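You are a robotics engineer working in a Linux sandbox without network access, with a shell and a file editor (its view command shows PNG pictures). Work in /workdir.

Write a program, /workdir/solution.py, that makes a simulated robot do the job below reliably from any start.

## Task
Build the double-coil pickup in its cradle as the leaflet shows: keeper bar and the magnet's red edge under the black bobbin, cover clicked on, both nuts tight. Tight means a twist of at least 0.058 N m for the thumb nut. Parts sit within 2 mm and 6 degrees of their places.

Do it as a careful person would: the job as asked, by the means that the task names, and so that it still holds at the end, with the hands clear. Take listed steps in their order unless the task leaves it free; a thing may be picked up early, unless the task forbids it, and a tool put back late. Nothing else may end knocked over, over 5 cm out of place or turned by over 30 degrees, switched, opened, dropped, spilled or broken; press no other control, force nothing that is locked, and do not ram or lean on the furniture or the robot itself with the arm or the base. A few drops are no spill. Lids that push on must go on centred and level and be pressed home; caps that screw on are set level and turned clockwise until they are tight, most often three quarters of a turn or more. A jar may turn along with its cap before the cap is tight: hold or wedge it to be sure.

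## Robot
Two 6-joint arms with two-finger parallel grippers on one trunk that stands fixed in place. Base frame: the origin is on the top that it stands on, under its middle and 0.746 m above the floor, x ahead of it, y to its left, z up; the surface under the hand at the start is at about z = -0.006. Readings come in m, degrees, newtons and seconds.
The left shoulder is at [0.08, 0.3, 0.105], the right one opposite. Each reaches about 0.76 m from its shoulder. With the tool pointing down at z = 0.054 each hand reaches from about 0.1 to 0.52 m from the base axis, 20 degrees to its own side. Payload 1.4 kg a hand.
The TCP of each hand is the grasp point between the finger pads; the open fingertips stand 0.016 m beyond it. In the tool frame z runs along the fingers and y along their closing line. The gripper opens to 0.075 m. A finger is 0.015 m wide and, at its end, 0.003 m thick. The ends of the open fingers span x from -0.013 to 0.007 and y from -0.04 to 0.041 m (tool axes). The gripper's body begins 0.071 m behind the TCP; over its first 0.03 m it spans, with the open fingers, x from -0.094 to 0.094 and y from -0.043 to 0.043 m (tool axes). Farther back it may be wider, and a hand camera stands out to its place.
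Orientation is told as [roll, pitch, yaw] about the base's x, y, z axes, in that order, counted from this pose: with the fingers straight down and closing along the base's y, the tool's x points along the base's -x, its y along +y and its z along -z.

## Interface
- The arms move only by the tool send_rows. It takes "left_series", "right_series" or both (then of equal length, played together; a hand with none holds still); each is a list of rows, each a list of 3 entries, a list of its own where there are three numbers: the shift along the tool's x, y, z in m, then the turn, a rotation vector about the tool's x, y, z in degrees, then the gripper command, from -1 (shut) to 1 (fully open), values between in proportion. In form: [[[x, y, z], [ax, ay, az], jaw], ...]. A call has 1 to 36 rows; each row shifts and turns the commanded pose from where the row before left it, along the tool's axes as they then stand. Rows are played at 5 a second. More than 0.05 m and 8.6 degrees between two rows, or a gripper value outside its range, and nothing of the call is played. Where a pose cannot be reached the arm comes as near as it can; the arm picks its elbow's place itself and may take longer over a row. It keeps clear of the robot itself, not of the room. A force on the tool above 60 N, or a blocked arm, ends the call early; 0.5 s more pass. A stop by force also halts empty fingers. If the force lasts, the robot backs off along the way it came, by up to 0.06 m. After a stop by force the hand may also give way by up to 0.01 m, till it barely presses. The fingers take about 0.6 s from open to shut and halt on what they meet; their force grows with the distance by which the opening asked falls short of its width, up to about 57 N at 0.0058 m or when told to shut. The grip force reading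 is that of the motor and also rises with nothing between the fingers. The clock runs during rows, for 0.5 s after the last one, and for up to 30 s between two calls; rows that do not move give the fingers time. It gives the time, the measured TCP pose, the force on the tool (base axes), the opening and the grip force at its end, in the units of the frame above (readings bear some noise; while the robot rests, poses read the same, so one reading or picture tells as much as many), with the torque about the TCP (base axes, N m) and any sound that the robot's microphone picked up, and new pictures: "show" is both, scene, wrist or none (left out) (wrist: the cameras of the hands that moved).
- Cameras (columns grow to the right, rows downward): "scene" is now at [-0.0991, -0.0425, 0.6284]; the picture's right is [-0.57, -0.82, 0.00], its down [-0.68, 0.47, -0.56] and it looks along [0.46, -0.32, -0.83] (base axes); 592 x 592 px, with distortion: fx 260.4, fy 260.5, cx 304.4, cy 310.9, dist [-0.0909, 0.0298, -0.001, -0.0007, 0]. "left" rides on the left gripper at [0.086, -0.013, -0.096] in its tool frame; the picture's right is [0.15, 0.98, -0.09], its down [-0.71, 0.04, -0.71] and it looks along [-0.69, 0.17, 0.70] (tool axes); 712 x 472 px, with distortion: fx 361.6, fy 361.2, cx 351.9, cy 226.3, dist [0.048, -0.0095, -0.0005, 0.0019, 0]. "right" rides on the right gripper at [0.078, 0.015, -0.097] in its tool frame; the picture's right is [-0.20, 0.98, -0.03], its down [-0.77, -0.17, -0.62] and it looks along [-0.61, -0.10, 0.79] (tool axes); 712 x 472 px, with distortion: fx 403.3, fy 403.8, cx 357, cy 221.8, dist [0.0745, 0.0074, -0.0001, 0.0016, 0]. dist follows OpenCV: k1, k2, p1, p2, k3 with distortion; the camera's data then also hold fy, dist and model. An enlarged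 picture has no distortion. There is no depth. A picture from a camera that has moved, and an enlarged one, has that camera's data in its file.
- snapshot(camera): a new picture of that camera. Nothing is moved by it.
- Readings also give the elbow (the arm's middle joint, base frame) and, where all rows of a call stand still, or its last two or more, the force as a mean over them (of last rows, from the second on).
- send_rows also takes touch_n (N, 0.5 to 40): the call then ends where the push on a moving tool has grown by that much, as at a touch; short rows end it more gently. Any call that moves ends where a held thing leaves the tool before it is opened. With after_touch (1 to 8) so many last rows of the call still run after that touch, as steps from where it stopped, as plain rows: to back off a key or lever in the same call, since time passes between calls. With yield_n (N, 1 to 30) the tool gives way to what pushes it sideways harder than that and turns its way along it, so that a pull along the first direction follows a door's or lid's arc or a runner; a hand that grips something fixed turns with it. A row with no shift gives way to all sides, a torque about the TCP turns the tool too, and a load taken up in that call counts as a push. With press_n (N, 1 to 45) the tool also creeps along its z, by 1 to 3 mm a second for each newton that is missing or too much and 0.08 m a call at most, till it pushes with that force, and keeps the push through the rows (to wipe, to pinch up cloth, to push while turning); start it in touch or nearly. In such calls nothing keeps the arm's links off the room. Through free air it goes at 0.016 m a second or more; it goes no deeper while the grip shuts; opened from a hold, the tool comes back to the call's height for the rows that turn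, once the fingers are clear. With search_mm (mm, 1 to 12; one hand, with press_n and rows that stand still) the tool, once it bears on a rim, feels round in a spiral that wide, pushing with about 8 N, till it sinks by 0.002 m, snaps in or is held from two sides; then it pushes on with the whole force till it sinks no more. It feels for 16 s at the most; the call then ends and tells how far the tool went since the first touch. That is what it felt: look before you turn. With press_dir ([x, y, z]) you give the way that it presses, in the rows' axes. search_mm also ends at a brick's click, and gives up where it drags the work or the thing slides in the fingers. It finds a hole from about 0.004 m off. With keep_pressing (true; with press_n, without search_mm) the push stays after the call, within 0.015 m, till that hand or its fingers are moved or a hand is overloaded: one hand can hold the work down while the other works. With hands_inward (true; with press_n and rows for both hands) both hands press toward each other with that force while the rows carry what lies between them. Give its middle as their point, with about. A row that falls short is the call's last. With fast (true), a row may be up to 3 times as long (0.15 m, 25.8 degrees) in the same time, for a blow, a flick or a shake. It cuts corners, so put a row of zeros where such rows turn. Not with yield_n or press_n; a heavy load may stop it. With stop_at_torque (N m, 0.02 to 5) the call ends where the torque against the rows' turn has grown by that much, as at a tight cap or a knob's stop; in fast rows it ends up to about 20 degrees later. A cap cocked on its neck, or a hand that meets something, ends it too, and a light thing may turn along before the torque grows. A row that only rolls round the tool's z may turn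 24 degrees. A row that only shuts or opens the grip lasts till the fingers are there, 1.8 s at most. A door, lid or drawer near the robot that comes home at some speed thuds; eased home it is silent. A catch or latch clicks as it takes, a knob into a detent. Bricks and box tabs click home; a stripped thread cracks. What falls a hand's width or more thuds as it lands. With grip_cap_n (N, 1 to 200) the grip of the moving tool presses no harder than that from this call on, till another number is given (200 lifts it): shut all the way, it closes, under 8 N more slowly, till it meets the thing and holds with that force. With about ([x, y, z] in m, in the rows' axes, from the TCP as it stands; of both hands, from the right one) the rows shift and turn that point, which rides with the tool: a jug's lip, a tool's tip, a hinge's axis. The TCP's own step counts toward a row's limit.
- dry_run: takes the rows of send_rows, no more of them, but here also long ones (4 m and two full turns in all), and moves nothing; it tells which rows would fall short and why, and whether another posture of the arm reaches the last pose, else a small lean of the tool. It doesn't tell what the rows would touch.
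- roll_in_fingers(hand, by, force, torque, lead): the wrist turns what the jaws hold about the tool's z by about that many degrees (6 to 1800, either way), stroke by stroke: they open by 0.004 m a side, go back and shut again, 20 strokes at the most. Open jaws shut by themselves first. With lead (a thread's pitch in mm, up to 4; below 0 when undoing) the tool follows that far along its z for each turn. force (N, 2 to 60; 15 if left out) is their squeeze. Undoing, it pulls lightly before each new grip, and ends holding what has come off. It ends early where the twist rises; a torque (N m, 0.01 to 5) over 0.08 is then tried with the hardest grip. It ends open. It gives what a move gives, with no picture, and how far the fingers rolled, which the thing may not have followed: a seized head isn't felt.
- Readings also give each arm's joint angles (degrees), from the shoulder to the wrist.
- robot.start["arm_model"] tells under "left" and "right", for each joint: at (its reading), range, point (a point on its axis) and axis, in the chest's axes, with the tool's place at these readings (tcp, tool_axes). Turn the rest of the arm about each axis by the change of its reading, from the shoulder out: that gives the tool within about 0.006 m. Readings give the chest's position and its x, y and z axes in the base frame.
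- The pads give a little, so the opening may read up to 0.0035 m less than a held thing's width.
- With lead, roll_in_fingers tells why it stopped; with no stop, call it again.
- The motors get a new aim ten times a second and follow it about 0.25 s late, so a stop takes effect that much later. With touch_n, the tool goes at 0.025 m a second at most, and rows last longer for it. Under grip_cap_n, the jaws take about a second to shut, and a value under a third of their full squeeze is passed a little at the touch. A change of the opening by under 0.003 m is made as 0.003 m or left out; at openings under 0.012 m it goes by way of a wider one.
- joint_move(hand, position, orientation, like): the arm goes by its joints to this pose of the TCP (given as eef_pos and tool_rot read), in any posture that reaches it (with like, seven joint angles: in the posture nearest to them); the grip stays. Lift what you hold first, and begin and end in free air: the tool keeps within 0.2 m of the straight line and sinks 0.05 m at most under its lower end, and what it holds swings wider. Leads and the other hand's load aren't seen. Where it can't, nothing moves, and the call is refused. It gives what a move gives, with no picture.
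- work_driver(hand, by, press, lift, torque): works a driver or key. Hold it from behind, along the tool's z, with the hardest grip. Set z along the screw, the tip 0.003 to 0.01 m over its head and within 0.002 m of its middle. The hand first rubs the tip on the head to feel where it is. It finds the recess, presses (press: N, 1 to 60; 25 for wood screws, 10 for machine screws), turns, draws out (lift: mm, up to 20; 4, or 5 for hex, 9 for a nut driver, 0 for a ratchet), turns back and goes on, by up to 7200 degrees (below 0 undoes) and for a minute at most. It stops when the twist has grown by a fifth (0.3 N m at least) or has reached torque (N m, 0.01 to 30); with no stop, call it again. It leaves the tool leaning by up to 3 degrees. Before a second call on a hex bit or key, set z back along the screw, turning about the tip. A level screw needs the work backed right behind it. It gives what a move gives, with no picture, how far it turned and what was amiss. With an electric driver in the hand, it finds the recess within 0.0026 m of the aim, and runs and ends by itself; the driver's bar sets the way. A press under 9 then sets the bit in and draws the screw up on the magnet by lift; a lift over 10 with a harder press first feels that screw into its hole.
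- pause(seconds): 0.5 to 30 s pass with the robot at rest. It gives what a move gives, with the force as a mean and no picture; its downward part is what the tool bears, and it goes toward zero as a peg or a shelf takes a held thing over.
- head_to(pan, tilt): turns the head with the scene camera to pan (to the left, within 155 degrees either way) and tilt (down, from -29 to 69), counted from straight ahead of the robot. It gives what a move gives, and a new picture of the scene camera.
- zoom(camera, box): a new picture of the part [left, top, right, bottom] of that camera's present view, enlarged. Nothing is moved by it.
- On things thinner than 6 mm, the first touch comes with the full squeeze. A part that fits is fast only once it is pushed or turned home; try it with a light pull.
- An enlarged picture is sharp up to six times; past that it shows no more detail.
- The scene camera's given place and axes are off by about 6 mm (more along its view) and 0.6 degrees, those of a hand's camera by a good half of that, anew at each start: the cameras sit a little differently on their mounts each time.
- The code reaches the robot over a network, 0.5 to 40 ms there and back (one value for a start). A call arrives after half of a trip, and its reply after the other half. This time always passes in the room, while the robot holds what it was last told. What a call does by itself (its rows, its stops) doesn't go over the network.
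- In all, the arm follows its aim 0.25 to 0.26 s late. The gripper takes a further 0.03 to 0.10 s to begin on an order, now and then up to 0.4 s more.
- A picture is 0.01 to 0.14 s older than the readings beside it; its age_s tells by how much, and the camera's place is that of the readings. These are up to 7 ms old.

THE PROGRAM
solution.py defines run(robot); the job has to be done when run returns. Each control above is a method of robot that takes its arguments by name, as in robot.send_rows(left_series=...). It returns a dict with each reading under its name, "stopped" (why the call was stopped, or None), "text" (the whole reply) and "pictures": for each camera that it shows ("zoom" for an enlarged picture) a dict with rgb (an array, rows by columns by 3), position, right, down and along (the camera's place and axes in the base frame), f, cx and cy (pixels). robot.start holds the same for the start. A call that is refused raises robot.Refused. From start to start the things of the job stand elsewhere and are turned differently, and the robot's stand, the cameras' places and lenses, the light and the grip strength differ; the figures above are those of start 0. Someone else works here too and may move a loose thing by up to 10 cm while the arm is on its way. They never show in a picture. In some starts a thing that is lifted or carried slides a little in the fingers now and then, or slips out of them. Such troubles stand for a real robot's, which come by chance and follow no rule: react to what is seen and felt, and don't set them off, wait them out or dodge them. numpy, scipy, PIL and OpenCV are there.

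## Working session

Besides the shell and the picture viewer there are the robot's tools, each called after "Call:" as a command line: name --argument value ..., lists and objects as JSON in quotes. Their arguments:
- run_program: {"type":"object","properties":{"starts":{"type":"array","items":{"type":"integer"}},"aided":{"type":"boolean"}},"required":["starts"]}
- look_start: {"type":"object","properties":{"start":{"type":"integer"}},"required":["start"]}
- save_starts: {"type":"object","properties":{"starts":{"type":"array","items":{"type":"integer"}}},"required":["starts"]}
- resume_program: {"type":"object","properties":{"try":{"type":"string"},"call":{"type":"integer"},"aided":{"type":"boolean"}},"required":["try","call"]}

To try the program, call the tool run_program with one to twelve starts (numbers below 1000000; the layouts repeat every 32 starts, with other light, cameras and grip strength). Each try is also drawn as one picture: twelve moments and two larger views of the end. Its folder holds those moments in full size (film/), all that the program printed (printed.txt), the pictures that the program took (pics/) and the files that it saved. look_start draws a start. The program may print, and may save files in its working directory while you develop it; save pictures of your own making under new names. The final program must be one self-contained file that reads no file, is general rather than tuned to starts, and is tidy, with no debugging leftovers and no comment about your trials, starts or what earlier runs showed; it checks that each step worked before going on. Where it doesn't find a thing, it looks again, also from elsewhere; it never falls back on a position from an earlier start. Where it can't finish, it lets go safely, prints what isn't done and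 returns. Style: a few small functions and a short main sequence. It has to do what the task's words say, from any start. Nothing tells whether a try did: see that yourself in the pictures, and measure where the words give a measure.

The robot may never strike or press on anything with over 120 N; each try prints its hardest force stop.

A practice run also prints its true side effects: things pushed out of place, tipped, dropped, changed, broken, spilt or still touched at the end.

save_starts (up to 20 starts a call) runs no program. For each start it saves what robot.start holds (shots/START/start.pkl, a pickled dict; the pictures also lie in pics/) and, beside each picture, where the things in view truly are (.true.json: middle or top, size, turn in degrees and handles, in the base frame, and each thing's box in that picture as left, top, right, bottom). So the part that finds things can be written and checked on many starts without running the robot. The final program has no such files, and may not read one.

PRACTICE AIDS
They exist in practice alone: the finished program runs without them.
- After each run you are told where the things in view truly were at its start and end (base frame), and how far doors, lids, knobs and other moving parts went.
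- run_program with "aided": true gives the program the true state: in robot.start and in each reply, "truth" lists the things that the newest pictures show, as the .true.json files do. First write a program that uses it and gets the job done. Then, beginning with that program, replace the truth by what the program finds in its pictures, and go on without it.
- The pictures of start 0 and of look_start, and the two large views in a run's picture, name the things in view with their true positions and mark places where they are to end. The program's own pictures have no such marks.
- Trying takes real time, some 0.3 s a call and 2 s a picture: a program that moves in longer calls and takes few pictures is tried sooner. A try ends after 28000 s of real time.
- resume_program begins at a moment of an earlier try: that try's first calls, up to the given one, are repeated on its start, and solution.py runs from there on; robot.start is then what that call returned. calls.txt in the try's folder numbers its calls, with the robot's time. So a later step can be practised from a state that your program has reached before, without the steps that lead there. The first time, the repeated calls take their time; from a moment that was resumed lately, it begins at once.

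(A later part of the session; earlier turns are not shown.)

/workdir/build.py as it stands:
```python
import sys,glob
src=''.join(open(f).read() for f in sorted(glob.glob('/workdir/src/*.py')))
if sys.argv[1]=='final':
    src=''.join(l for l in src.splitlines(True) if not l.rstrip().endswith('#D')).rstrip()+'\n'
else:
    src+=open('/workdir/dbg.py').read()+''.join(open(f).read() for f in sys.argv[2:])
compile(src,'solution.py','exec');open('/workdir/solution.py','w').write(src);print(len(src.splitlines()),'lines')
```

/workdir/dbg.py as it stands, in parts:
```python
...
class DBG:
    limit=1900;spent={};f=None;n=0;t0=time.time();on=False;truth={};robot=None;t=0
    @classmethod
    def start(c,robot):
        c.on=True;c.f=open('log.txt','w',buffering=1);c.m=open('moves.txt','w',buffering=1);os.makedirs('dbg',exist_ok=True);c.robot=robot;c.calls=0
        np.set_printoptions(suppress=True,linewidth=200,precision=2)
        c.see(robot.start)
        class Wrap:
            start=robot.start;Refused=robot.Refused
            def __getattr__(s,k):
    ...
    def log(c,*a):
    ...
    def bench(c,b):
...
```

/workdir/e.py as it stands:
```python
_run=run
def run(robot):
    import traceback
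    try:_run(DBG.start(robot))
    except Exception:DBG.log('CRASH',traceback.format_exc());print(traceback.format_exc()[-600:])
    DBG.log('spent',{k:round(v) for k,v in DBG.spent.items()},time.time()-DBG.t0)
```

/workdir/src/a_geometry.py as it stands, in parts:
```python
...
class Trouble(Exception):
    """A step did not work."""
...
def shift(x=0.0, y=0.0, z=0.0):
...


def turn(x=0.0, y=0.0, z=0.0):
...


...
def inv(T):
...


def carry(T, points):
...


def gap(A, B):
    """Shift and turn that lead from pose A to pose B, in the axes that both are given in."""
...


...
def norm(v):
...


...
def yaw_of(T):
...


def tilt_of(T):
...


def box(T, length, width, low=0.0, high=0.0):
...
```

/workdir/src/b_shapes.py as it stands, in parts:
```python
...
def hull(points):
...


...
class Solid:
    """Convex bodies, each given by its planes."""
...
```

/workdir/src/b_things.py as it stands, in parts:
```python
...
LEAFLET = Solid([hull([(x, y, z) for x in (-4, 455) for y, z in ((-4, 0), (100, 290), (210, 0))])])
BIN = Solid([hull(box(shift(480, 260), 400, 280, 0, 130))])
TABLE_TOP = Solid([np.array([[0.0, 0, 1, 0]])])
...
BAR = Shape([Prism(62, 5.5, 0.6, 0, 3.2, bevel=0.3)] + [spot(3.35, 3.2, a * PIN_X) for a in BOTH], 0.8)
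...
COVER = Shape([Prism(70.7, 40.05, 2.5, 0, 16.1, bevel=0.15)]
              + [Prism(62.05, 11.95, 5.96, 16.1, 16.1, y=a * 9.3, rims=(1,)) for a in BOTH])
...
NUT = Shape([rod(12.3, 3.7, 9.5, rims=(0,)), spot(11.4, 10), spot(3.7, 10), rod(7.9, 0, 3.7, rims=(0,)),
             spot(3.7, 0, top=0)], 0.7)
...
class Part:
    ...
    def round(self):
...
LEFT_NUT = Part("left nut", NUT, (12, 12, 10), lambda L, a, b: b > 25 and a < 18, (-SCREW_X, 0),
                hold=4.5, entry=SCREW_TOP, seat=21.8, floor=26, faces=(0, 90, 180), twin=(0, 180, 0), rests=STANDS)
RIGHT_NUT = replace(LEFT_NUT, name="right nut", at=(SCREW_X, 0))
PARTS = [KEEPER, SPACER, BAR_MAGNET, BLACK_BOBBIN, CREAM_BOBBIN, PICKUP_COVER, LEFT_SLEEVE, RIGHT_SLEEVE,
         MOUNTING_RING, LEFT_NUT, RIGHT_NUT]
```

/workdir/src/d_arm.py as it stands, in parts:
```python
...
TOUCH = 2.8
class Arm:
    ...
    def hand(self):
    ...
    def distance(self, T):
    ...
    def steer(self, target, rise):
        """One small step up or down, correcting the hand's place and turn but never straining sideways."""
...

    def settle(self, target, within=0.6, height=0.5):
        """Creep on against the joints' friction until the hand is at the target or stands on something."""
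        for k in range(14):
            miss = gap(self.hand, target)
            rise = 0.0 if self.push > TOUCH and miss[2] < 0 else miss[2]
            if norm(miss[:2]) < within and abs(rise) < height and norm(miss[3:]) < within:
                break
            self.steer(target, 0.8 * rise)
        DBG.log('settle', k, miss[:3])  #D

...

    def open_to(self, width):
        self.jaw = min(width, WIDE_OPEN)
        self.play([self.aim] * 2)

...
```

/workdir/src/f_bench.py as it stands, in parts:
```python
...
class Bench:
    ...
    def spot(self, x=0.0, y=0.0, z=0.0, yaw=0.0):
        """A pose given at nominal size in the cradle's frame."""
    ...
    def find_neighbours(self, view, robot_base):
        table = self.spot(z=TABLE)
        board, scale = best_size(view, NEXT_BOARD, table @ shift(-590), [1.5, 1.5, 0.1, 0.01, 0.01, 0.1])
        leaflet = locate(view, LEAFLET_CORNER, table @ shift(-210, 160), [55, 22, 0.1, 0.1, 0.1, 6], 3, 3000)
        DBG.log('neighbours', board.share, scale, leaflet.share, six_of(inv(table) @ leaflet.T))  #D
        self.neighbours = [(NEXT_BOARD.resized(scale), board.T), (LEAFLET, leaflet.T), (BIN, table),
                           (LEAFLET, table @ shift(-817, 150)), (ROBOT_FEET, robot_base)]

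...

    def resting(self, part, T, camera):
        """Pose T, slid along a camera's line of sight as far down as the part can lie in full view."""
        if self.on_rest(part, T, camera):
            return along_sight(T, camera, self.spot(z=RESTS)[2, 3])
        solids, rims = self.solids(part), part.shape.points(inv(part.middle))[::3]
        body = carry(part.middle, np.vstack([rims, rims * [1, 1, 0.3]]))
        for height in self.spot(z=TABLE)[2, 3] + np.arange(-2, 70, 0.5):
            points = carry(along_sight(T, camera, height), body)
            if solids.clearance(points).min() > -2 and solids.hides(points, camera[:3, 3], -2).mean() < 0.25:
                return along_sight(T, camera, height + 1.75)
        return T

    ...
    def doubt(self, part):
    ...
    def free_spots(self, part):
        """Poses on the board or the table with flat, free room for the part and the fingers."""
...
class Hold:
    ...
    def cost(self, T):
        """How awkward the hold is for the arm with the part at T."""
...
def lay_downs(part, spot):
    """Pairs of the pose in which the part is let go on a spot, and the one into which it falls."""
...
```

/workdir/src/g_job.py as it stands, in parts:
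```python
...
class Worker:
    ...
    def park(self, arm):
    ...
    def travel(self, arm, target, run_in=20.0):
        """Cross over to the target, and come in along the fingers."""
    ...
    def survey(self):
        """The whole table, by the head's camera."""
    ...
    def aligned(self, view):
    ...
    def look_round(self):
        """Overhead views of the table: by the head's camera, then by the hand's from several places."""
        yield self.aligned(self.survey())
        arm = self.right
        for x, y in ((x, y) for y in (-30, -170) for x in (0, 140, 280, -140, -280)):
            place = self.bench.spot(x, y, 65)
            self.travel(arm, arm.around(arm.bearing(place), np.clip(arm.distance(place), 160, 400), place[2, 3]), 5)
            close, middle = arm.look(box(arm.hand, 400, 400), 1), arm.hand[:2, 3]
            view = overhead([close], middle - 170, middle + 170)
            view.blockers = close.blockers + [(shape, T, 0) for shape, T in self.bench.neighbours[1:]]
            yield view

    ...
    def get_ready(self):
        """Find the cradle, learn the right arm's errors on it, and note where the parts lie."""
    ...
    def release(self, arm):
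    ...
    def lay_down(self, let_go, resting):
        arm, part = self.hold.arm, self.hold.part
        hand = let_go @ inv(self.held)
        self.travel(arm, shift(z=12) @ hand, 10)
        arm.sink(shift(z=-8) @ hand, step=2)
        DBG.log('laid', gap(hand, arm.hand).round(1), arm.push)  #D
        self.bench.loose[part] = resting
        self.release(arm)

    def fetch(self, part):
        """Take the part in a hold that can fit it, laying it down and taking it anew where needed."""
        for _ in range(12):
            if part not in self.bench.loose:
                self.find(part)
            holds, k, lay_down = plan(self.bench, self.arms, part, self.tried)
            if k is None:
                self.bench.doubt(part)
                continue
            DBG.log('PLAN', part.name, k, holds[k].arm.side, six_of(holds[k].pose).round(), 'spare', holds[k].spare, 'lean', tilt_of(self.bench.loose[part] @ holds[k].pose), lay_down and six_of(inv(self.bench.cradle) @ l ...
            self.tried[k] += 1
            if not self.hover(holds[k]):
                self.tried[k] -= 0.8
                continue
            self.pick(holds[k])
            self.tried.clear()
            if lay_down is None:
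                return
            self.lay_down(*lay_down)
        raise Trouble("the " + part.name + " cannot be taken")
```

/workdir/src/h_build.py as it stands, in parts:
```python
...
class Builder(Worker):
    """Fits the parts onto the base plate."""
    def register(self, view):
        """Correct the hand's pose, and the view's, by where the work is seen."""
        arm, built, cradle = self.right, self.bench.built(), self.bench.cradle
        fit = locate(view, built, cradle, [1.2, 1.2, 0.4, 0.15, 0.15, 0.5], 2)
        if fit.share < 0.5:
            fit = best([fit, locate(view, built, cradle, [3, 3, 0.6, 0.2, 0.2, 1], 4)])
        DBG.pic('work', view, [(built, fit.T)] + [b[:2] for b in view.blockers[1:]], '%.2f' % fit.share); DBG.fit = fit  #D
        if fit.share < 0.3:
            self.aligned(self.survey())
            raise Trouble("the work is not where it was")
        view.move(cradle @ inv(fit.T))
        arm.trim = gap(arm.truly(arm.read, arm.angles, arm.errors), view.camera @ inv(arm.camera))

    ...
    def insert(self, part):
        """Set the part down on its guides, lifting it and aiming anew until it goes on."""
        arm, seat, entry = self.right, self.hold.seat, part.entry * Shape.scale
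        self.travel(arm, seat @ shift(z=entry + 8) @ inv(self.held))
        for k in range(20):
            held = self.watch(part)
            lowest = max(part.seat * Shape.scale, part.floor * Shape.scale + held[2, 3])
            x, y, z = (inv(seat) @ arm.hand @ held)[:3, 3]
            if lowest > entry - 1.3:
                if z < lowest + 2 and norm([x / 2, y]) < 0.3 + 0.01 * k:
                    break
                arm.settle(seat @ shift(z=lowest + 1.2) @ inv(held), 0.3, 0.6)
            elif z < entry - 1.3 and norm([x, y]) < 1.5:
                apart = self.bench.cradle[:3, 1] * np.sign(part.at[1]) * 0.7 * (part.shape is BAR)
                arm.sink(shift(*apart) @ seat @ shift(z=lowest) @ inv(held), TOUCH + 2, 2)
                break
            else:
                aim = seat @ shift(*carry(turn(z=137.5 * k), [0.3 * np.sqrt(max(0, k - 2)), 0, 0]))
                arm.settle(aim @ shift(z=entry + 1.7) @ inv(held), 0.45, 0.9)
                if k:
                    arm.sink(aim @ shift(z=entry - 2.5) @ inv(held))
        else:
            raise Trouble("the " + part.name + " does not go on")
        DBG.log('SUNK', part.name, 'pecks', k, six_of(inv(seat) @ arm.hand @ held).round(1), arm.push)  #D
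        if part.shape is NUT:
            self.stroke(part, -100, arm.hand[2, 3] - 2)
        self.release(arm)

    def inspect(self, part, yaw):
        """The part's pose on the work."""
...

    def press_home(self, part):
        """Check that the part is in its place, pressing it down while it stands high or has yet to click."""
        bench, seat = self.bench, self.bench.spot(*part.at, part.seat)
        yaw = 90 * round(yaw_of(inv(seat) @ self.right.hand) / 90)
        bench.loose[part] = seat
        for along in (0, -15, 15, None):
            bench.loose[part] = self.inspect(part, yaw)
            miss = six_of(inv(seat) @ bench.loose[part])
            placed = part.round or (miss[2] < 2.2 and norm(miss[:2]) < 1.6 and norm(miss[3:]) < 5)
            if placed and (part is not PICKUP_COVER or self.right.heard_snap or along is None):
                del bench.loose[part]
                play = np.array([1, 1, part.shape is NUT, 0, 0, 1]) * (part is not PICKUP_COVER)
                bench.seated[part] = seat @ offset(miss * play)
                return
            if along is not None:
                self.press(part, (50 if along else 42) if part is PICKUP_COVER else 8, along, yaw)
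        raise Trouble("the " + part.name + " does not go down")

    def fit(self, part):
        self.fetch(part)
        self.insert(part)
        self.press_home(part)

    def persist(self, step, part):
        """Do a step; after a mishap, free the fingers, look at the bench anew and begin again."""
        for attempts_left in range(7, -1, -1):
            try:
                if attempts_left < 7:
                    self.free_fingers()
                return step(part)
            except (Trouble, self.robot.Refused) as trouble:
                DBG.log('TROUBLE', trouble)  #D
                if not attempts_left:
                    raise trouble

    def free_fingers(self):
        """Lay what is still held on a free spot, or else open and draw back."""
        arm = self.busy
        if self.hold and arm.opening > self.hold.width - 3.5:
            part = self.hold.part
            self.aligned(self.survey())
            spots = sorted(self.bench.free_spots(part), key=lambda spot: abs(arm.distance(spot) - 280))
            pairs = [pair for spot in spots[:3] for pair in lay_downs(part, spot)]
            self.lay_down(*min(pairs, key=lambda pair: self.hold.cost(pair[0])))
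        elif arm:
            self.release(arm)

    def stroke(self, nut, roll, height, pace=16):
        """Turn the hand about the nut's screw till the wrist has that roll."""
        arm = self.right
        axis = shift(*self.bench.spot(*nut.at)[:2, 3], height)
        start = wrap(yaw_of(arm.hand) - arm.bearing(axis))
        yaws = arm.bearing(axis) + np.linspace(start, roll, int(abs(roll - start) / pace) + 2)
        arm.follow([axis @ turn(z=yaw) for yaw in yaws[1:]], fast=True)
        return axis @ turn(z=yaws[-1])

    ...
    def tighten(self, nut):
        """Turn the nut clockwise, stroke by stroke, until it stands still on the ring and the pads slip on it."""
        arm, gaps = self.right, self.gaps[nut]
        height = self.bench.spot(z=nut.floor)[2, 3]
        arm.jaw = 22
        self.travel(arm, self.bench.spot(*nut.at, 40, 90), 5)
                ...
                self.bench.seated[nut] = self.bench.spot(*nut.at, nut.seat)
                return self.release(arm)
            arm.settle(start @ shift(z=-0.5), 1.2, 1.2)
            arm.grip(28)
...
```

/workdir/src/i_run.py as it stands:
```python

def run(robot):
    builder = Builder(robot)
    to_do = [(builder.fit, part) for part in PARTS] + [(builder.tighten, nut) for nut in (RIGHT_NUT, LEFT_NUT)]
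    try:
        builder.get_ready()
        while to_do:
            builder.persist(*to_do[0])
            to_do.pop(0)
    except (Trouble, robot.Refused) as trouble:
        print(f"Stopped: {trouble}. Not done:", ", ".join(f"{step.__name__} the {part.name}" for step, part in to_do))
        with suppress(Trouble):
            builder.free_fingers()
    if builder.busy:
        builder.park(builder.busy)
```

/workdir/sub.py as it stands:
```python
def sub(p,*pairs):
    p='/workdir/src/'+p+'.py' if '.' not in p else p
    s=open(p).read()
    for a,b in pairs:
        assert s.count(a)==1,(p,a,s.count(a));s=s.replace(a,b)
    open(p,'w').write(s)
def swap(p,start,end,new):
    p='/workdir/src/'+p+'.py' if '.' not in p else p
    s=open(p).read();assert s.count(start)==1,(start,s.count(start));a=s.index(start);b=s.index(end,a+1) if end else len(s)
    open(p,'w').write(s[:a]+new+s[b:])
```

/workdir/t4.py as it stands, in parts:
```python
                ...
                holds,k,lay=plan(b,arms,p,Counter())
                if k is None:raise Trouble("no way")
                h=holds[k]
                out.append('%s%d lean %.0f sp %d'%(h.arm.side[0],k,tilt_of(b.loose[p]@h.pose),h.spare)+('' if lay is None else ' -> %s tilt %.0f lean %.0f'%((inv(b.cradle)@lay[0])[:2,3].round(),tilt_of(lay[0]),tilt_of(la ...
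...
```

```bash
cd /workdir && ./P <<'E'
from sub import *
sub('b_things',('''BIN = Solid([hull(box(shift(480, 260), 400, 280, 0, 130))])''','''BIN_AND_SHIRTS = Solid([hull(box(shift(480, 260), 400, 280, 0, 130)), hull(box(shift(460, -126), 310, 406, 0, 42))])'''))
sub('f_bench',('(BIN, table)','(BIN_AND_SHIRTS, table)'))
swap('d_arm','    def settle(self','    def open_to(','''    def held_up(self, push=TOUCH):
        """Whether the hand stands on something with that force, by the motors or by how far it lags."""
        return self.push > push or gap(self.aim, self.read)[2] > push * (1 + push / 25)

    def settle(self, target, within=0.6, height=0.5):
        """Creep on against the joints' friction until the hand is at the target or stands right over it."""
        for k in range(14):
            miss = gap(self.hand, target)
            aside, rise = norm(miss[:2]) > within, miss[2]
            if self.held_up() and rise < 0:
                rise = 2.5 * aside
            elif aside and k:
                rise = max(rise, -0.5)
            if not aside and abs(rise) < height and norm(miss[3:]) < within:
                break
            self.steer(target, 0.8 * rise)
        DBG.log('settle', k, miss[:3])  #D

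    def sink(self, target, push=TOUCH, step=1.2):
        """Go down to the target in small steps. False if something holds the hand up before."""
        for _ in range(60):
            left = self.hand[2, 3] - target[2, 3]
            if left < 0.3 or self.held_up(push):
                break
            self.steer(target, -min(step, left + 0.2))
        return left < 0.3

''')
sub('h_build',('''        self.travel(arm, seat @ shift(z=entry + 8) @ inv(self.held))
''','''        outward = shift(*self.bench.cradle[:3, 1] * np.sign(part.at[1]) * 0.7) @ seat
        self.travel(arm, outward @ shift(z=entry + 8) @ inv(self.held))
'''),('''                apart = self.bench.cradle[:3, 1] * np.sign(part.at[1]) * 0.7 * (part.shape is BAR)
                arm.sink(shift(*apart) @ seat @ shift(z=lowest) @ inv(held), TOUCH + 2, 2)
''','''                arm.sink((outward if part.shape is BAR else seat) @ shift(z=lowest) @ inv(held), TOUCH + 2, 2)
'''),('''                aim = seat @ shift(*carry(turn(z=137.5 * k), [0.3 * np.sqrt(max(0, k - 2)), 0, 0]))
                arm.settle(aim @ shift(z=entry + 1.7) @ inv(held), 0.45, 0.9)
                if k:
                    arm.sink(aim @ shift(z=entry - 2.5) @ inv(held))
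''','''                aim = seat @ shift(*carry(turn(z=137.5 * k), [0.3 * np.sqrt(max(0, k - 2)), 0, 0]))
                arm.settle(aim @ shift(z=entry + 1.7) @ inv(held), 0.45, 0.9)
                arm.sink(aim @ shift(z=entry - 2.5) @ inv(held))
'''),('''                break
            else:
                aim =''','''                break
            elif z > entry + 4:
                arm.settle(outward @ shift(z=entry + 1.7) @ inv(held), 0.6, 0.9)
            else:
                aim ='''))
E
./M 109 253 272 | cut -c1-130
```

```text
253 [267 -312.6 53.5 0.1 -0.2 89.9] lag [-1.3 -0.1 0.1 0.2 0.2 0.1] F [0.2 -0.5 -0.8] w 16.3 21.4
255 [268.5 -312.7 51.6 -0.5 -0.2 89.5] lag [0 -0.5 3.4 -0.2 -0.2 -0.1] F [-1.7 -0.6 2.7] w 16.3 21.3
256 [268.3 -313.2 51.4 -0.7 -0.2 89.5] lag [0.8 -1.4 6.9 -0.5 -0.5 -0.3] F [0.4 -0.6 4.5] w 16.3 21.4
257 [268.2 -313.2 51.3 -0.5 -0.2 89.9] lag [1.5 -2.1 6.8 -0.7 -0.7 -0.2] F [-1.1 0.2 4.3] w 16.3 21.7
258 [268.2 -312.9 51.3 -0.3 -0.2 90.] lag [2 -2.6 6.8 -0.8 -0.7 -0.1] F [-0.5 0.9 4.9] w 16.3 21.1
259 [268.3 -312.9 51.2 -0.2 -0.1 90.] lag [2.2 -3.2 6.7 -1 -0.8 -0.1] F [0.9 0.6 6.0] w 16.3 21.4
260 [268.2 -313.1 51.2 -0.1 -0.2 89.8] lag [2.1 -3.4 6.7 -1.1 -0.9 -0.3] F [-3.3 0.9 3.3] w 16.3 21.4
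261 [268.2 -313.3 51.2 -0.1 -0.2 90.] lag [2.2 -3.6 6.7 -1.1 -0.9 -0.1] F [0.7 0.9 4.4] w 16.3 21.9
262 [268.3 -313.2 51.2 0.1 -0.3 89.9] lag [2.3 -3.5 6.7 -1.1 -0.9 -0.2] F [-0.2 -0.6 5.0] w 16.3 21.5
263 [268.4 -313.4 51.2 0.1 -0.3 89.9] lag [2.4 -3.7 6.7 -1.1 -0.9 -0.2] F [1.2 2.1 5.6] w 16.3 22.1
264 [268.3 -313.3 51.2 0.2 -0.3 90.] lag [2.3 -3.7 6.7 -1.1 -1 -0.2] F [-0.9 1.0 4.2] w 16.3 22.2
265 [268.4 -313.2 51.2 0.1 -0.3 90.] lag [2.5 -3.5 6.7 -1.1 -1 -0.1] F [0.6 1.2 5.2] w 16.3 22.0
266 [268.7 -312.7 51.5 0.2 -0.3 90.] lag [2.8 -3.1 6.9 -1.1 -1 -0.1] F [0.6 -0.4 4.2] w 16.3 21.1
267 [268.7 -312.8 51.5 0.3 -0.3 90.] lag [2.7 -3.6 6.9 -1 -1 -0.1] F [-2.1 -0.7 3.7] w 16.3 20.6
268 [268.8 -312.5 51.5 0.1 -0.1 90.] lag [2.8 -3.2 6.9 -1.2 -1 -0.1] F [-2.1 -0.7 1.9] w 16.3 21.8
270 [268.7 -313.6 51.1 -0.1 -0.4 89.7] lag [2.9 -4 10.2 -1.2 -1.2 -0.3] F [-0.2 0.4 7.6] w 16.3 21.9
271 [269.1 -313.2 51.4 0 -0.3 90.1] lag [3.3 -3.7 10.4 -1.3 -1.3 -0.] F [0.3 -1.6 7.7] w 16.3 21.5
272 [268.7 -314.1 51.1 0.1 -0.5 89.8] lag [2.9 -4.5 10.2 -1.1 -1.4 -0.3] F [-3.6 1.6 5.5] w 16.3 22.0
```

```bash
cd /workdir && ./P <<'E'
from sub import *
sub('d_arm',('rise = 2.5 * aside','rise = (gap(self.aim, self.read)[2] + 3) * aside'))
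E
python3 build.py dev e.py; sed -i 's/limit=1900/limit=2600/' dbg.py; python3 build.py dev e.py
```

```text
1670 lines
1670 lines
```

Call:
run_program --starts '[110,139,120,158]' --aided true

```text
start 110: the program ran to its end; ended at 935 s after 568 calls; force stops 0; side effects: hb nut is still touched; picture: runs/035_start110/film.png
truly, at the start (base frame, m): maple spacer middle [0.211, 0.043, 0.017], turned 93.0 degrees; steel keeper bar middle [0.258, 0.054, 0.017], turned -81.0 degrees; bar magnet middle [0.312, 0.061, 0.017], turned -88.0 degrees; black bobbin middle [0.138, 0.127, 0.004], turned -85.0 degrees; cream bobbin middle [0.23, 0.197, 0.014], turned 11.0 degrees; mounting ring middle [0.268, -0.201, 0.018], turned 121.0 degrees; pickup cover middle [0.173, -0.229, 0.003], turned 15.0 degrees; thumb nut middle [0.343, -0.289, 0.02], turned 131.0 degrees; thumb nut middle [0.384, -0.282, 0.02], turned 101.0 degrees; cream dome knob middle [0.266, 0.306, 0.025], turned -81.0 degrees; black dome knob middle [0.257, 0.36, 0.025], turned -81.0 degrees; small silver ring nut middle [0.187, 0.275, 0.019], turned -81.0 degrees; small black ring nut middle [0.179, 0.325, 0.019], turned -81.0 degrees; double-coil pickup leaflet middle [0.538, -0.08, 0.119], turned -81.0 degrees; control plate leaflet middle [0.443, 0.558, 0.119], turned -81.0 degrees; pickup base plate middle [0.286, -0.065, 0.032], turned -81.0 degrees
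truly, at the end (base frame, m): black bobbin middle [0.054, -0.504, 0.119], turned 125.0 degrees; cream bobbin middle [0.068, -0.494, 0.119], turned -55.0 degrees; mounting ring middle [0.061, -0.499, 0.121], turned 125.0 degrees; pickup cover middle [0.061, -0.499, 0.119], turned -55.0 degrees; thumb nut middle [0.084, -0.533, 0.131], turned -109.0 degrees; pickup base plate middle [0.061, -0.499, 0.117], turned 124.0 degrees; black dome knob middle [0.257, 0.36, 0.025], turned -81.0 degrees; cream dome knob middle [0.266, 0.306, 0.025], turned -81.0 degrees; large ring nut middle [0.17, 0.375, 0.019], turned -81.0 degrees; small black ring nut middle [0.179, 0.325, 0.019], turned -81.0 degrees; small silver ring nut middle [0.187, 0.275, 0.019], turned -81.0 degrees; folded red t-shirt middle [0.224, -0.545, 0.025], turned -80.0 degrees; alloy jig middle [0.192, 0.518, 0.018], turned -81.0 degrees; folded red t-shirt middle [0.24, -0.537, 0.004], turned -82.0 degrees; control plate work board middle [0.192, 0.518, 0.009], turned -81.0 degrees; control plate leaflet middle [0.443, 0.558, 0.119], turned -81.0 degrees
Traceback (most recent call last):
  File "solution.py", line 1668, in run
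    try:_run(DBG.start(robot))
        ~~~~^^^^^^^^^^^^^^^^^^
  File "solution.py", line 1600, in run
    builder.persist(*to_do[0])
    ~~~~~~~~~~~~~~~^^^^^^^^^^^
  File "solution.py", line 1527, in persist
    self.free_fingers()
    ~~~~~~~~~~~~~~~~~^^
  File "solution.py", line 1537, in free_fingers
    if self.hold and arm.opening > self.hold.width - 3.5:
                     ^^^^^^^^^^^
AttributeError: 'NoneType' object has no attribute 'opening'

start 139: the program ran to its end; ended at 1368 s after 791 calls; force stops 0; side effects: none; picture: runs/035_start139/film.png
truly, at the start (base frame, m): maple spacer middle [0.239, -0.004, 0.013], turned 102.0 degrees; steel keeper bar middle [0.296, 0.01, 0.013], turned -88.0 degrees; bar magnet middle [0.349, 0.028, 0.013], turned -69.0 degrees; black bobbin middle [0.375, 0.19, -0.001], turned 104.0 degrees; cream bobbin middle [0.19, 0.103, 0.01], turned -156.0 degrees; mounting ring middle [0.322, -0.255, 0.014], turned 109.0 degrees; height sleeve middle [0.359, -0.347, 0.019], turned -77.0 degrees; pickup cover middle [0.221, -0.094, 0.012], turned -126.0 degrees; thumb nut middle [0.401, -0.337, 0.016], turned 142.0 degrees; thumb nut middle [0.444, -0.327, 0.016], turned -71.0 degrees; cream dome knob middle [0.277, 0.262, 0.019], turned -77.0 degrees; black dome knob middle [0.265, 0.314, 0.019], turned -77.0 degrees; small silver ring nut middle [0.202, 0.227, 0.013], turned -77.0 degrees; pickup base plate middle [0.326, -0.112, 0.029], turned -77.0 degrees; humbucker work board middle [0.326, -0.112, 0.006], turned -77.0 degrees; small black ring nut middle [0.191, 0.275, 0.013], turned -77.0 degrees
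truly, at the end (base frame, m): black bobbin middle [0.334, -0.11, 0.032], turned -77.0 degrees; cream bobbin middle [0.316, -0.114, 0.031], turned -77.0 degrees; mounting ring middle [0.326, -0.112, 0.033], turned -77.0 degrees; pickup cover middle [0.326, -0.113, 0.031], turned -77.0 degrees; thumb nut middle [0.316, -0.072, 0.04], turned -17.0 degrees; black dome knob middle [0.265, 0.314, 0.019], turned -77.0 degrees; large ring nut middle [0.18, 0.323, 0.013], turned -77.0 degrees; alloy jig middle [0.191, 0.463, 0.013], turned -77.0 degrees; cream dome knob middle [0.277, 0.262, 0.019], turned -77.0 degrees; control plate work board middle [0.191, 0.463, 0.004], turned -77.0 degrees; small black ring nut middle [0.191, 0.275, 0.013], turned -77.0 degrees; small silver ring nut middle [0.202, 0.227, 0.013], turned -77.0 degrees; control plate leaflet middle [0.438, 0.521, 0.127], turned -77.0 degrees; double-coil pickup leaflet middle [0.532, 0.041, 0.127], turned -76.0 degrees

start 120: the program ran to its end; ended at 1464 s after 804 calls; force stops 0; side effects: none; picture: runs/035_start120/film.png
truly, at the start (base frame, m): maple spacer middle [0.306, -0.01, 0.012], turned -72.0 degrees; steel keeper bar middle [0.26, -0.022, 0.012], turned 94.0 degrees; bar magnet middle [0.362, 0.002, 0.012], turned 100.0 degrees; black bobbin middle [0.394, 0.144, 0.006], turned 55.0 degrees; cream bobbin middle [0.278, 0.14, -0.001], turned 17.0 degrees; mounting ring middle [0.321, -0.271, 0.013], turned -43.0 degrees; height sleeve middle [0.353, -0.358, 0.018], turned -80.0 degrees; pickup cover middle [0.227, -0.132, 0.009], turned -156.0 degrees; thumb nut middle [0.394, -0.351, 0.016], turned 135.0 degrees; thumb nut middle [0.435, -0.344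, 0.016], turned -79.0 degrees; black dome knob middle [0.309, 0.279, 0.023], turned -80.0 degrees; cream dome knob middle [0.319, 0.22, 0.023], turned -80.0 degrees; pickup base plate middle [0.335, -0.13, 0.027], turned -80.0 degrees; small black ring nut middle [0.223, 0.241, 0.017], turned -80.0 degrees; large ring nut middle [0.214, 0.296, 0.017], turned -80.0 degrees; humbucker work board middle [0.335, -0.13, 0.006], turned -80.0 degrees
truly, at the end (base frame, m): black bobbin middle [0.344, -0.128, 0.03], turned 99.0 degrees; cream bobbin middle [0.326, -0.131, 0.03], turned 99.0 degrees; mounting ring middle [0.335, -0.13, 0.032], turned 99.0 degrees; pickup cover middle [0.335, -0.13, 0.03], turned -80.0 degrees; thumb nut middle [0.329, -0.09, 0.039], turned 90.0 degrees; alloy jig middle [0.237, 0.452, 0.016], turned -80.0 degrees; control plate work board middle [0.237, 0.452, 0.006], turned -80.0 degrees; large ring nut middle [0.214, 0.296, 0.017], turned -80.0 degrees; black dome knob middle [0.309, 0.279, 0.023], turned -80.0 degrees; small black ring nut middle [0.223, 0.241, 0.017], turned -80.0 degrees; cream dome knob middle [0.319, 0.22, 0.023], turned -80.0 degrees; control plate leaflet middle [0.487, 0.494, 0.134], turned -80.0 degrees; small silver ring nut middle [0.233, 0.186, 0.017], turned -80.0 degrees

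start 158: the program ran to its end; ended at 1220 s after 713 calls; force stops 0; side effects: hb nut is still touched; picture: runs/035_start158/film.png
truly, at the start (base frame, m): maple spacer middle [0.252, 0.06, 0.014], turned 93.0 degrees; steel keeper bar middle [0.206, 0.056, 0.014], turned -72.0 degrees; bar magnet middle [0.308, 0.078, 0.014], turned -51.0 degrees; black bobbin middle [0.215, 0.152, 0.012], turned -68.0 degrees; cream bobbin middle [0.013, 0.15, -0.001], turned 40.0 degrees; mounting ring middle [0.262, -0.193, 0.015], turned -70.0 degrees; pickup cover middle [0.129, -0.084, 0.001], turned 87.0 degrees; thumb nut middle [0.38, -0.267, 0.018], turned 69.0 degrees; cream dome knob middle [0.25, 0.323, 0.021], turned -80.0 degrees; black dome knob middle [0.241, 0.375, 0.021], turned -80.0 degrees; small silver ring nut middle [0.175, 0.292, 0.016], turned -80.0 degrees; control plate leaflet middle [0.426, 0.57, 0.116], turned -80.0 degrees; pickup base plate middle [0.279, -0.055, 0.029], turned -80.0 degrees; red t-shirt middle [0.638, -0.436, 0.041], its own corners (two of the hem, then the upper outer ends) [[0.547, -0.46, 0.001], [0.645, -0.415, -0.002], [0.582, -0.577, 0.009], [0.559, -0.389, -0.002]], the middle of its top edge [0.753, -0.448, 0.001], 12% lying open; humbucker work board middle [0.279, -0.055, 0.008], turned -80.0 degrees; double-coil pickup leaflet middle [0.496, 0.016, 0.116], turned -78.0 degrees
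truly, at the end (base frame, m): black bobbin middle [0.072, -0.491, 0.108], turned 100.0 degrees; cream bobbin middle [0.09, -0.488, 0.107], turned -80.0 degrees; mounting ring middle [0.081, -0.489, 0.109], turned -80.0 degrees; pickup cover middle [0.081, -0.49, 0.107], turned -80.0 degrees; thumb nut middle [0.087, -0.524, 0.131], turned -124.0 degrees; pickup base plate middle [0.081, -0.491, 0.105], turned 100.0 degrees; black dome knob middle [0.241, 0.375, 0.021], turned -80.0 degrees; cream dome knob middle [0.25, 0.323, 0.021], turned -80.0 degrees; small black ring nut middle [0.166, 0.34, 0.016], turned -80.0 degrees; folded red t-shirt middle [0.226, -0.536, 0.023], turned -79.0 degrees; small silver ring nut middle [0.175, 0.292, 0.016], turned -80.0 degrees; folded red t-shirt middle [0.242, -0.528, 0.002], turned -81.0 degrees; alloy jig middle [0.176, 0.526, 0.015], turned -80.0 degrees; control plate work board middle [0.176, 0.526, 0.006], turned -80.0 degrees; control plate leaflet middle [0.426, 0.57, 0.116], turned -80.0 degrees
Traceback (most recent call last):
  File "solution.py", line 1668, in run
    try:_run(DBG.start(robot))
        ~~~~^^^^^^^^^^^^^^^^^^
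  File "solution.py", line 1600, in run
    builder.persist(*to_do[0])
    ~~~~~~~~~~~~~~~^^^^^^^^^^^
  File "solution.py", line 1527, in persist
    self.free_fingers()
    ~~~~~~~~~~~~~~~~~^^
  File "solution.py", line 1537, in free_fingers
    if self.hold and arm.opening > self.hold.width - 3.5:
                     ^^^^^^^^^^^
AttributeError: 'NoneType' object has no attribute 'opening'
```

```bash
cd /workdir; for s in 110 158; do echo == $s; ./L $s "PLAN|hover|measure|ground|gripped|INSPECT|SUNK|watch|TROUBLE|TEXT|SLID" 160 | grep -v snapshot| tail -22; done
```

```text
== 110
[483 810s] watch 0.74 0.73 held [-0.6 0. -0.2 -0.3] 0.7 trim [-0.1 0.2 -0.] off [0.4 0.6 23.8 0.1 -0. -0.] F -0.68
[491 822s] SUNK mounting ring pecks 2 [-0.5 -0.3 16.3 0.1 0.2 -0.1] 1.82
[495 826s] INSPECT mounting ring 0.65 0.75 377 [0.5 -0.1 0.1 -0.4 -0.2 -0.] [13. 2. -4.]
[495 826s] PLAN left nut 68 right [0. 0. 4. 0. 0. 120.] spare 10 lean 0.01 None
[498 832s] hover left nut 0.82 [0.4 0.6 2. -0. -0. -0.3] tilt 0.03
[500 836s] measure left nut 0.56 [0.21 -0.93 1.58 0.04 0.04 0.01] z -1.35
[510 851s] ground -1.49 2.58
[512 852s] measure left nut 0.59 [1.36 -1.44 0.38 0.06 0.03 -0.] z -2.6
[515 857s] gripped 11.0 11.74 [0.02 0.44 0.21 -0.11 -0.02 -0.08] -1.02
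[518 863s] watch 0.81 0.84 held [0.3 0. 0.1 0.2] 0.62 trim [0.7 -0.5 -0.] off [0.7 0.5 36.9 -0.1 0.1 -0.1] F -0.62
[523 870s] watch 0.78 0.78 held [0.3 0. 0.1 0.1] 0.6 trim [0. -0.1 -0.1] off [0.3 -0.9 29.5 0.2 -0.1 0.1] F -0.81
[528 877s] watch 0.74 0.76 held [0.4 0. 0.1 -0.] 0.61 trim [0.2 0.1 -0.1] off [-0.1 0.3 25.4 0.1 0.2 -0.] F -1.41
[533 885s] SUNK left nut pecks 2 [-0.5 0.7 22.8 0.1 0.5 -0.1] 2.89
[536 889s] TROUBLE a place is out of reach
[538 891s] PLAN left nut 70 right [0. 0. 4. 0. 0. 150.] spare 10 lean 0.0 None
[541 898s] hover left nut 0.69 [-0.4 1. 2.2 0. 0. 0.] tilt 0.01
[543 902s] measure left nut 0.57 [0.47 -0.85 1.91 0.02 0.05 0.] z 23.79
[550 913s] ground 0.67 0.3
[552 914s] measure left nut 0.48 [1.39 0.47 1.73 -0. 0.05 -0.] z 23.61
[555 919s] gripped 11.0 11.74 [0.16 -0.91 -0.39 -0.2 -0.15 0.13] -0.0
[558 926s] SLID 0.42 0.76 [-1.45 -0.09 2.21 0.03 -0.73 0.]
[568 934s] TROUBLE the work is not where it was
== 158
[624 1090s] SUNK mounting ring pecks 2 [-0.1 -0.6 15.9 0. 0.1 0.] 0.89
[628 1093s] INSPECT mounting ring 0.75 0.7 377 [-0.4 0.6 -0.7 -0.3 0.3 0.4] [14. -2. 3.]
[628 1093s] PLAN left nut 70 right [0. 0. 4. 0. 0. 150.] spare 10 lean 0.01 None
[631 1099s] hover left nut 0.8 [0.9 0.2 1.5 0. -0. -0.1] tilt 0.04
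[633 1102s] measure left nut 0.64 [1.14 -0.37 1.33 0.03 0.04 -0.01] z -1.59
[643 1118s] ground -1.39 3.57
[645 1119s] measure left nut 0.71 [1.08 -1.44 0.71 0.04 0.02 -0.01] z -2.26
[648 1124s] gripped 10.6 11.58 [0.19 0.05 -0.09 -0.1 -0.03 -0.] -0.23
[651 1131s] watch 0.89 0.87 held [0.6 -0.1 0.1 0.1] 0.75 trim [0.3 -0.1 -0.5] off [-1. 1.3 37.6 -0.2 -0.2 0.] F 0.17
[655 1136s] watch 0.81 0.81 held [0.7 -0.1 0.1 0.1] 0.75 trim [0. 0.1 -0.6] off [0.1 -0.9 29.9 0.1 0.1 0.] F -0.71
[663 1147s] watch 0.87 0.84 held [0.7 -0.1 0.1 0.] 0.73 trim [-0.7 0.6 -0.6] off [0.7 -0.9 26.8 -0.2 -0. 0.1] F 2.59
[672 1160s] watch 0.83 0.81 held [0.6 -0.1 0.1 0.1] 0.74 trim [0.2 0.7 -0.6] off [-0.3 0.6 24.8 -0. 0.1 -0.2] F -0.91
[677 1168s] SUNK left nut pecks 3 [-0.8 -0.4 21.9 -0. 0.3 0.] 4.59
[680 1172s] TROUBLE a place is out of reach
[682 1175s] PLAN left nut 70 right [0. 0. 4. 0. 0. 150.] spare 10 lean 0.0 None
[685 1182s] hover left nut 0.62 [-0.9 0.6 2. 0. -0. -0.] tilt 0.02
[687 1186s] measure left nut 0.59 [0.89 -0.71 1.77 0.02 0.03 -0.02] z 23.67
[694 1197s] ground 0.2 1.9
[696 1198s] measure left nut 0.65 [1.11 -0.57 2.14 0.01 0.04 -0.01] z 24.07
[700 1205s] gripped 10.8 11.58 [0.18 -0.03 -0.46 -0.11 0.05 0.02] -0.9
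[703 1211s] SLID 0.39 0.78 [-0.99 -0.04 2.35 0.01 -17.16 0.]
[713 1220s] TROUBLE the work is not where it was
```

```bash
cd /workdir && ./P <<'E'
from sub import *
sub('f_bench',('''    def resting(self, part, T, camera):''','''    def on_guides(self, part, T):
        x, y, z = (inv(self.spot(*part.at, part.entry)) @ T)[:3, 3]
        return norm([x, y]) < 5 and z < -1 and tilt_of(T) < 20

    def resting(self, part, T, camera):'''))
sub('g_job',('''        """Take the part in a hold that can fit it, laying it down and taking it anew where needed."""''',
'''        """Take the part in a hold that can fit it, laying it down and taking it anew where needed.

        A part that is on its guides already stays there if it may hold fast or the fingers have no room.
        """'''),
('''            if k is None:
                self.bench.doubt(part)''','''            if self.bench.on_guides(part, self.bench.loose[part]) and (k is None or part.shape in (COVER, NUT)):
                return
            if k is None:
                self.bench.doubt(part)'''))
sub('h_build',('''            self.aligned(self.survey())
            raise Trouble("the work is not''','''            raise Trouble("the work is not'''),
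('''        yaw = 90 * round(yaw_of(inv(seat) @ self.right.hand) / 90)
        bench.loose[part] = seat
''','''        bench.loose[part] = seat
'''),('def press_home(self, part):','def press_home(self, part, yaw):'),
('''        self.fetch(part)
        self.insert(part)
        self.press_home(part)
''','''        self.fetch(part)
        yaw = 90 if part.round else self.bench.facing
        if self.hold:
            yaw = yaw_of(inv(self.bench.cradle) @ self.hold.seat @ self.hold.pose)
            self.insert(part)
        else:
            self.travel(self.right, self.bench.spot(z=56, yaw=yaw))
        self.press_home(part, yaw)
'''),
('''                return self.release(arm)
''','''                self.release(arm)
                return self.inspect(nut, 90)
'''))
swap('h_build','    def free_fingers(','    def stroke(','''    def free_fingers(self):
        """Draw back and look at the bench anew. A part is let go if on its guides, else laid on a free spot."""
        bench, hold = self.bench, self.hold
        if hold and bench.on_guides(hold.part, hold.arm.hand @ self.held):
            bench.loose[hold.part], self.hold = bench.spot(*hold.part.at, hold.part.seat), None
        if self.busy and not (self.hold and hold.arm.opening > hold.width - 3.5):
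            self.release(self.busy)
        self.aligned(self.survey())
        if self.hold:
            spots = sorted(bench.free_spots(hold.part), key=lambda spot: abs(hold.arm.distance(spot) - 280))
            pairs = [pair for spot in spots[:12:3] for pair in lay_downs(hold.part, spot)]
            self.lay_down(*min(pairs, key=lambda pair: hold.cost(pair[0])))

''')
sub('h_build',('"""Do a step; after a mishap, free the fingers, look at the bench anew and begin again."""','"""Do a step; after a mishap, free the fingers and begin again."""'))
open('src/i_run.py','w').write('''

def run(robot):
    builder = Builder(robot)
    to_do = [(builder.fit, part) for part in PARTS] + [(builder.tighten, nut) for nut in (RIGHT_NUT, LEFT_NUT)]
    try:
        builder.get_ready()
        while to_do:
            builder.persist(*to_do[0])
            to_do.pop(0)
    except (Trouble, robot.Refused) as trouble:
        print(f"Stopped: {trouble}. Not done:", ", ".join(f"{step.__name__} the {part.name}" for step, part in to_do))
        with suppress(Trouble, robot.Refused):
            if builder.robot_base is not None:
                builder.free_fingers()
    with suppress(Trouble, robot.Refused):
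        if builder.busy:
            builder.park(builder.busy)
''')
E
cat > Q <<'E'
#!/bin/bash
# Q starts : mishaps and pecks
for s in "$@"; do echo == $s; /workdir/S $s "SLID|laid|TROUBLE|TEXT|CRASH|Error|pressed" 130 | grep -vE "heard: snap|pressed 4.* True|laid \[[-0-9.]* [-0-9.]* -?[0-3][. ]" | sed 's/TEXT send_rows //; s/; the commanded.*//; s/stopped in row.*: the held/held/'; /workdir/L $s SUNK | awk '{for(i=1;i<=NF;i++) if($i=="pecks") printf "%s ", $(i+1)}'; echo -n " inspect: "; /workdir/L $s INSPECT | sed -E 's/.*INSPECT [a-z ]+ 0?([0-9.]+) 0?([0-9.]+).*/\2/' | tr '\n' ' '; echo; echo -n "hover: "; /workdir/L $s "\] hover" | sed -E 's/.*hover [a-z ]+ 0?([0-9.]+) .*/\1/' | tr '\n' ' '; echo; done
E
chmod +x Q; ./Q 110 139 120 158; for s in 139 120; do ./L $s "\] gap" | awk '{printf "%s%s%s ", $4,$5,$6}' | sed -E 's/\(0.0[0-9]*,/(/g; s/\.0\)/)/g'; echo; done
```

```text
== 110
145 SLID 0.66 0.81 [-1.67 0.13 1.94 -0.03 -1.03 0.11]
536 TROUBLE a place is out of reach
558 SLID 0.42 0.76 [-1.45 -0.09 2.21 0.03 -0.73 0]
568 TROUBLE the work is not where it was
568 CRASH Traceback (most recent call last):
AttributeError: 'NoneType' object has no attribute 'opening'
2 2 4 2 2 2 2 2 2 2  inspect: .83 .98 .74 .89 .79 .76 .69 .81 .71 .75 
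hover: .71 .81 .98 .81 .92 .8 .83 .67 .71 .86 .87 .85 .82 .69 
== 139
155 SLID 0.65 0.77 [-1.98 0.02 -0.2 0.05 -1.65 0.27]
769 held thing left the tool
776 held thing left the tool
784 held thing left the tool
2 2 5 2 2 2 2 2 2 2 2  inspect: .84 .92 .84 .81 .75 .8 .74 .8 .64 .76 .61 .79 
hover: .85 .63 .89 .62 .75 .8 .84 .78 .77 .8 .79 .8 .78 .84 
== 120
2 2 2 2 2 2 2 3 2 3 2  inspect: .83 .98 .84 .73 .82 .83 .72 .84 .68 .74 .58 .72 
hover: .8 .66 .93 .71 .83 .52 .5 .85 .81 .73 .82 .8 .86 .75 .83 
== 158
245 left hand out of reach, approached as far as the arm can: row 5 (row 5: the arm would meet the robot's body; sh
245 TROUBLE the arm would meet the robot
249 left hand out of reach, approached as far as the arm can: row 1 (row 1: the arm would meet the robot's body; sh
249 TROUBLE the arm would meet the robot
271 TROUBLE the fingers do not get down to the cream
293 TROUBLE the fingers do not get down to the cream
315 TROUBLE the fingers do not get down to the cream
338 TROUBLE the fingers do not get down to the cream
363 left hand out of reach, approached as far as the arm can: row 5 (row 5: the arm would meet the robot's body; sh
363 TROUBLE the arm would meet the robot
375 laid [0.9 -1.6 16.8 -0.1 -0.3 0.3] -3.53
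680 TROUBLE a place is out of reach
703 SLID 0.39 0.78 [-0.99 -0.04 2.35 0.01 -17.16 0]
713 TROUBLE the work is not where it was
713 CRASH Traceback (most recent call last):
AttributeError: 'NoneType' object has no attribute 'opening'
2 2 2 2 2 2 2 2 2 3  inspect: .88 .96 .85 .91 .87 .82 .75 .83 .71 .7 
hover: .85 .82 .98 .87 .9 .86 .83 .85 .87 .88 .85 .77 .88 .67 .89 .88 .81 .8 .62 
4.22(115) 3.85(-83) 3.56(76) 3.29(-121) 2.99(39) 2.61(-158) 2.4(2) 2.15(163) 1.94(-35) 1.51(125) 1.05(-72) 0.82(89) 0.5(-110) 0.31(101) 0.32(86) 0.34(84) 0.31(83) 3.82(44) 3.48(-157) 2.37(5) 2.15(159) 1.87(-44) 1.62(117) 1.29(-85) 1.02(76) 0.74(-125) 0.46(31) 0.18(-166) -0.12(-5) -0.38(158) -0.51(8) -0.4(7) -0.57(-11) -0.56(-17) 
4.11(168) 3.86(-33) 3.63(129) 3.29(-72) 2.96(87) 2.78(-111) 2.37(49) 2.1(-149) 1.79(11) 1.5(173) 1.23(-27) 1.01(137) 0.72(-64) 0.73(-120) 0.7(-125) 0.77(-127) 0.76(-129) 3.79(36) 3.35(-167) 2.94(-9) 1.69(154) 2.43(-49) 2.22(114) 1.82(-87) 0.55(76) 1.46(-125) 1.16(38) 0.91(-164) 0.61(-1) 0.4(157) 0.37(93) -0.76(91) 0.42(90) 
```

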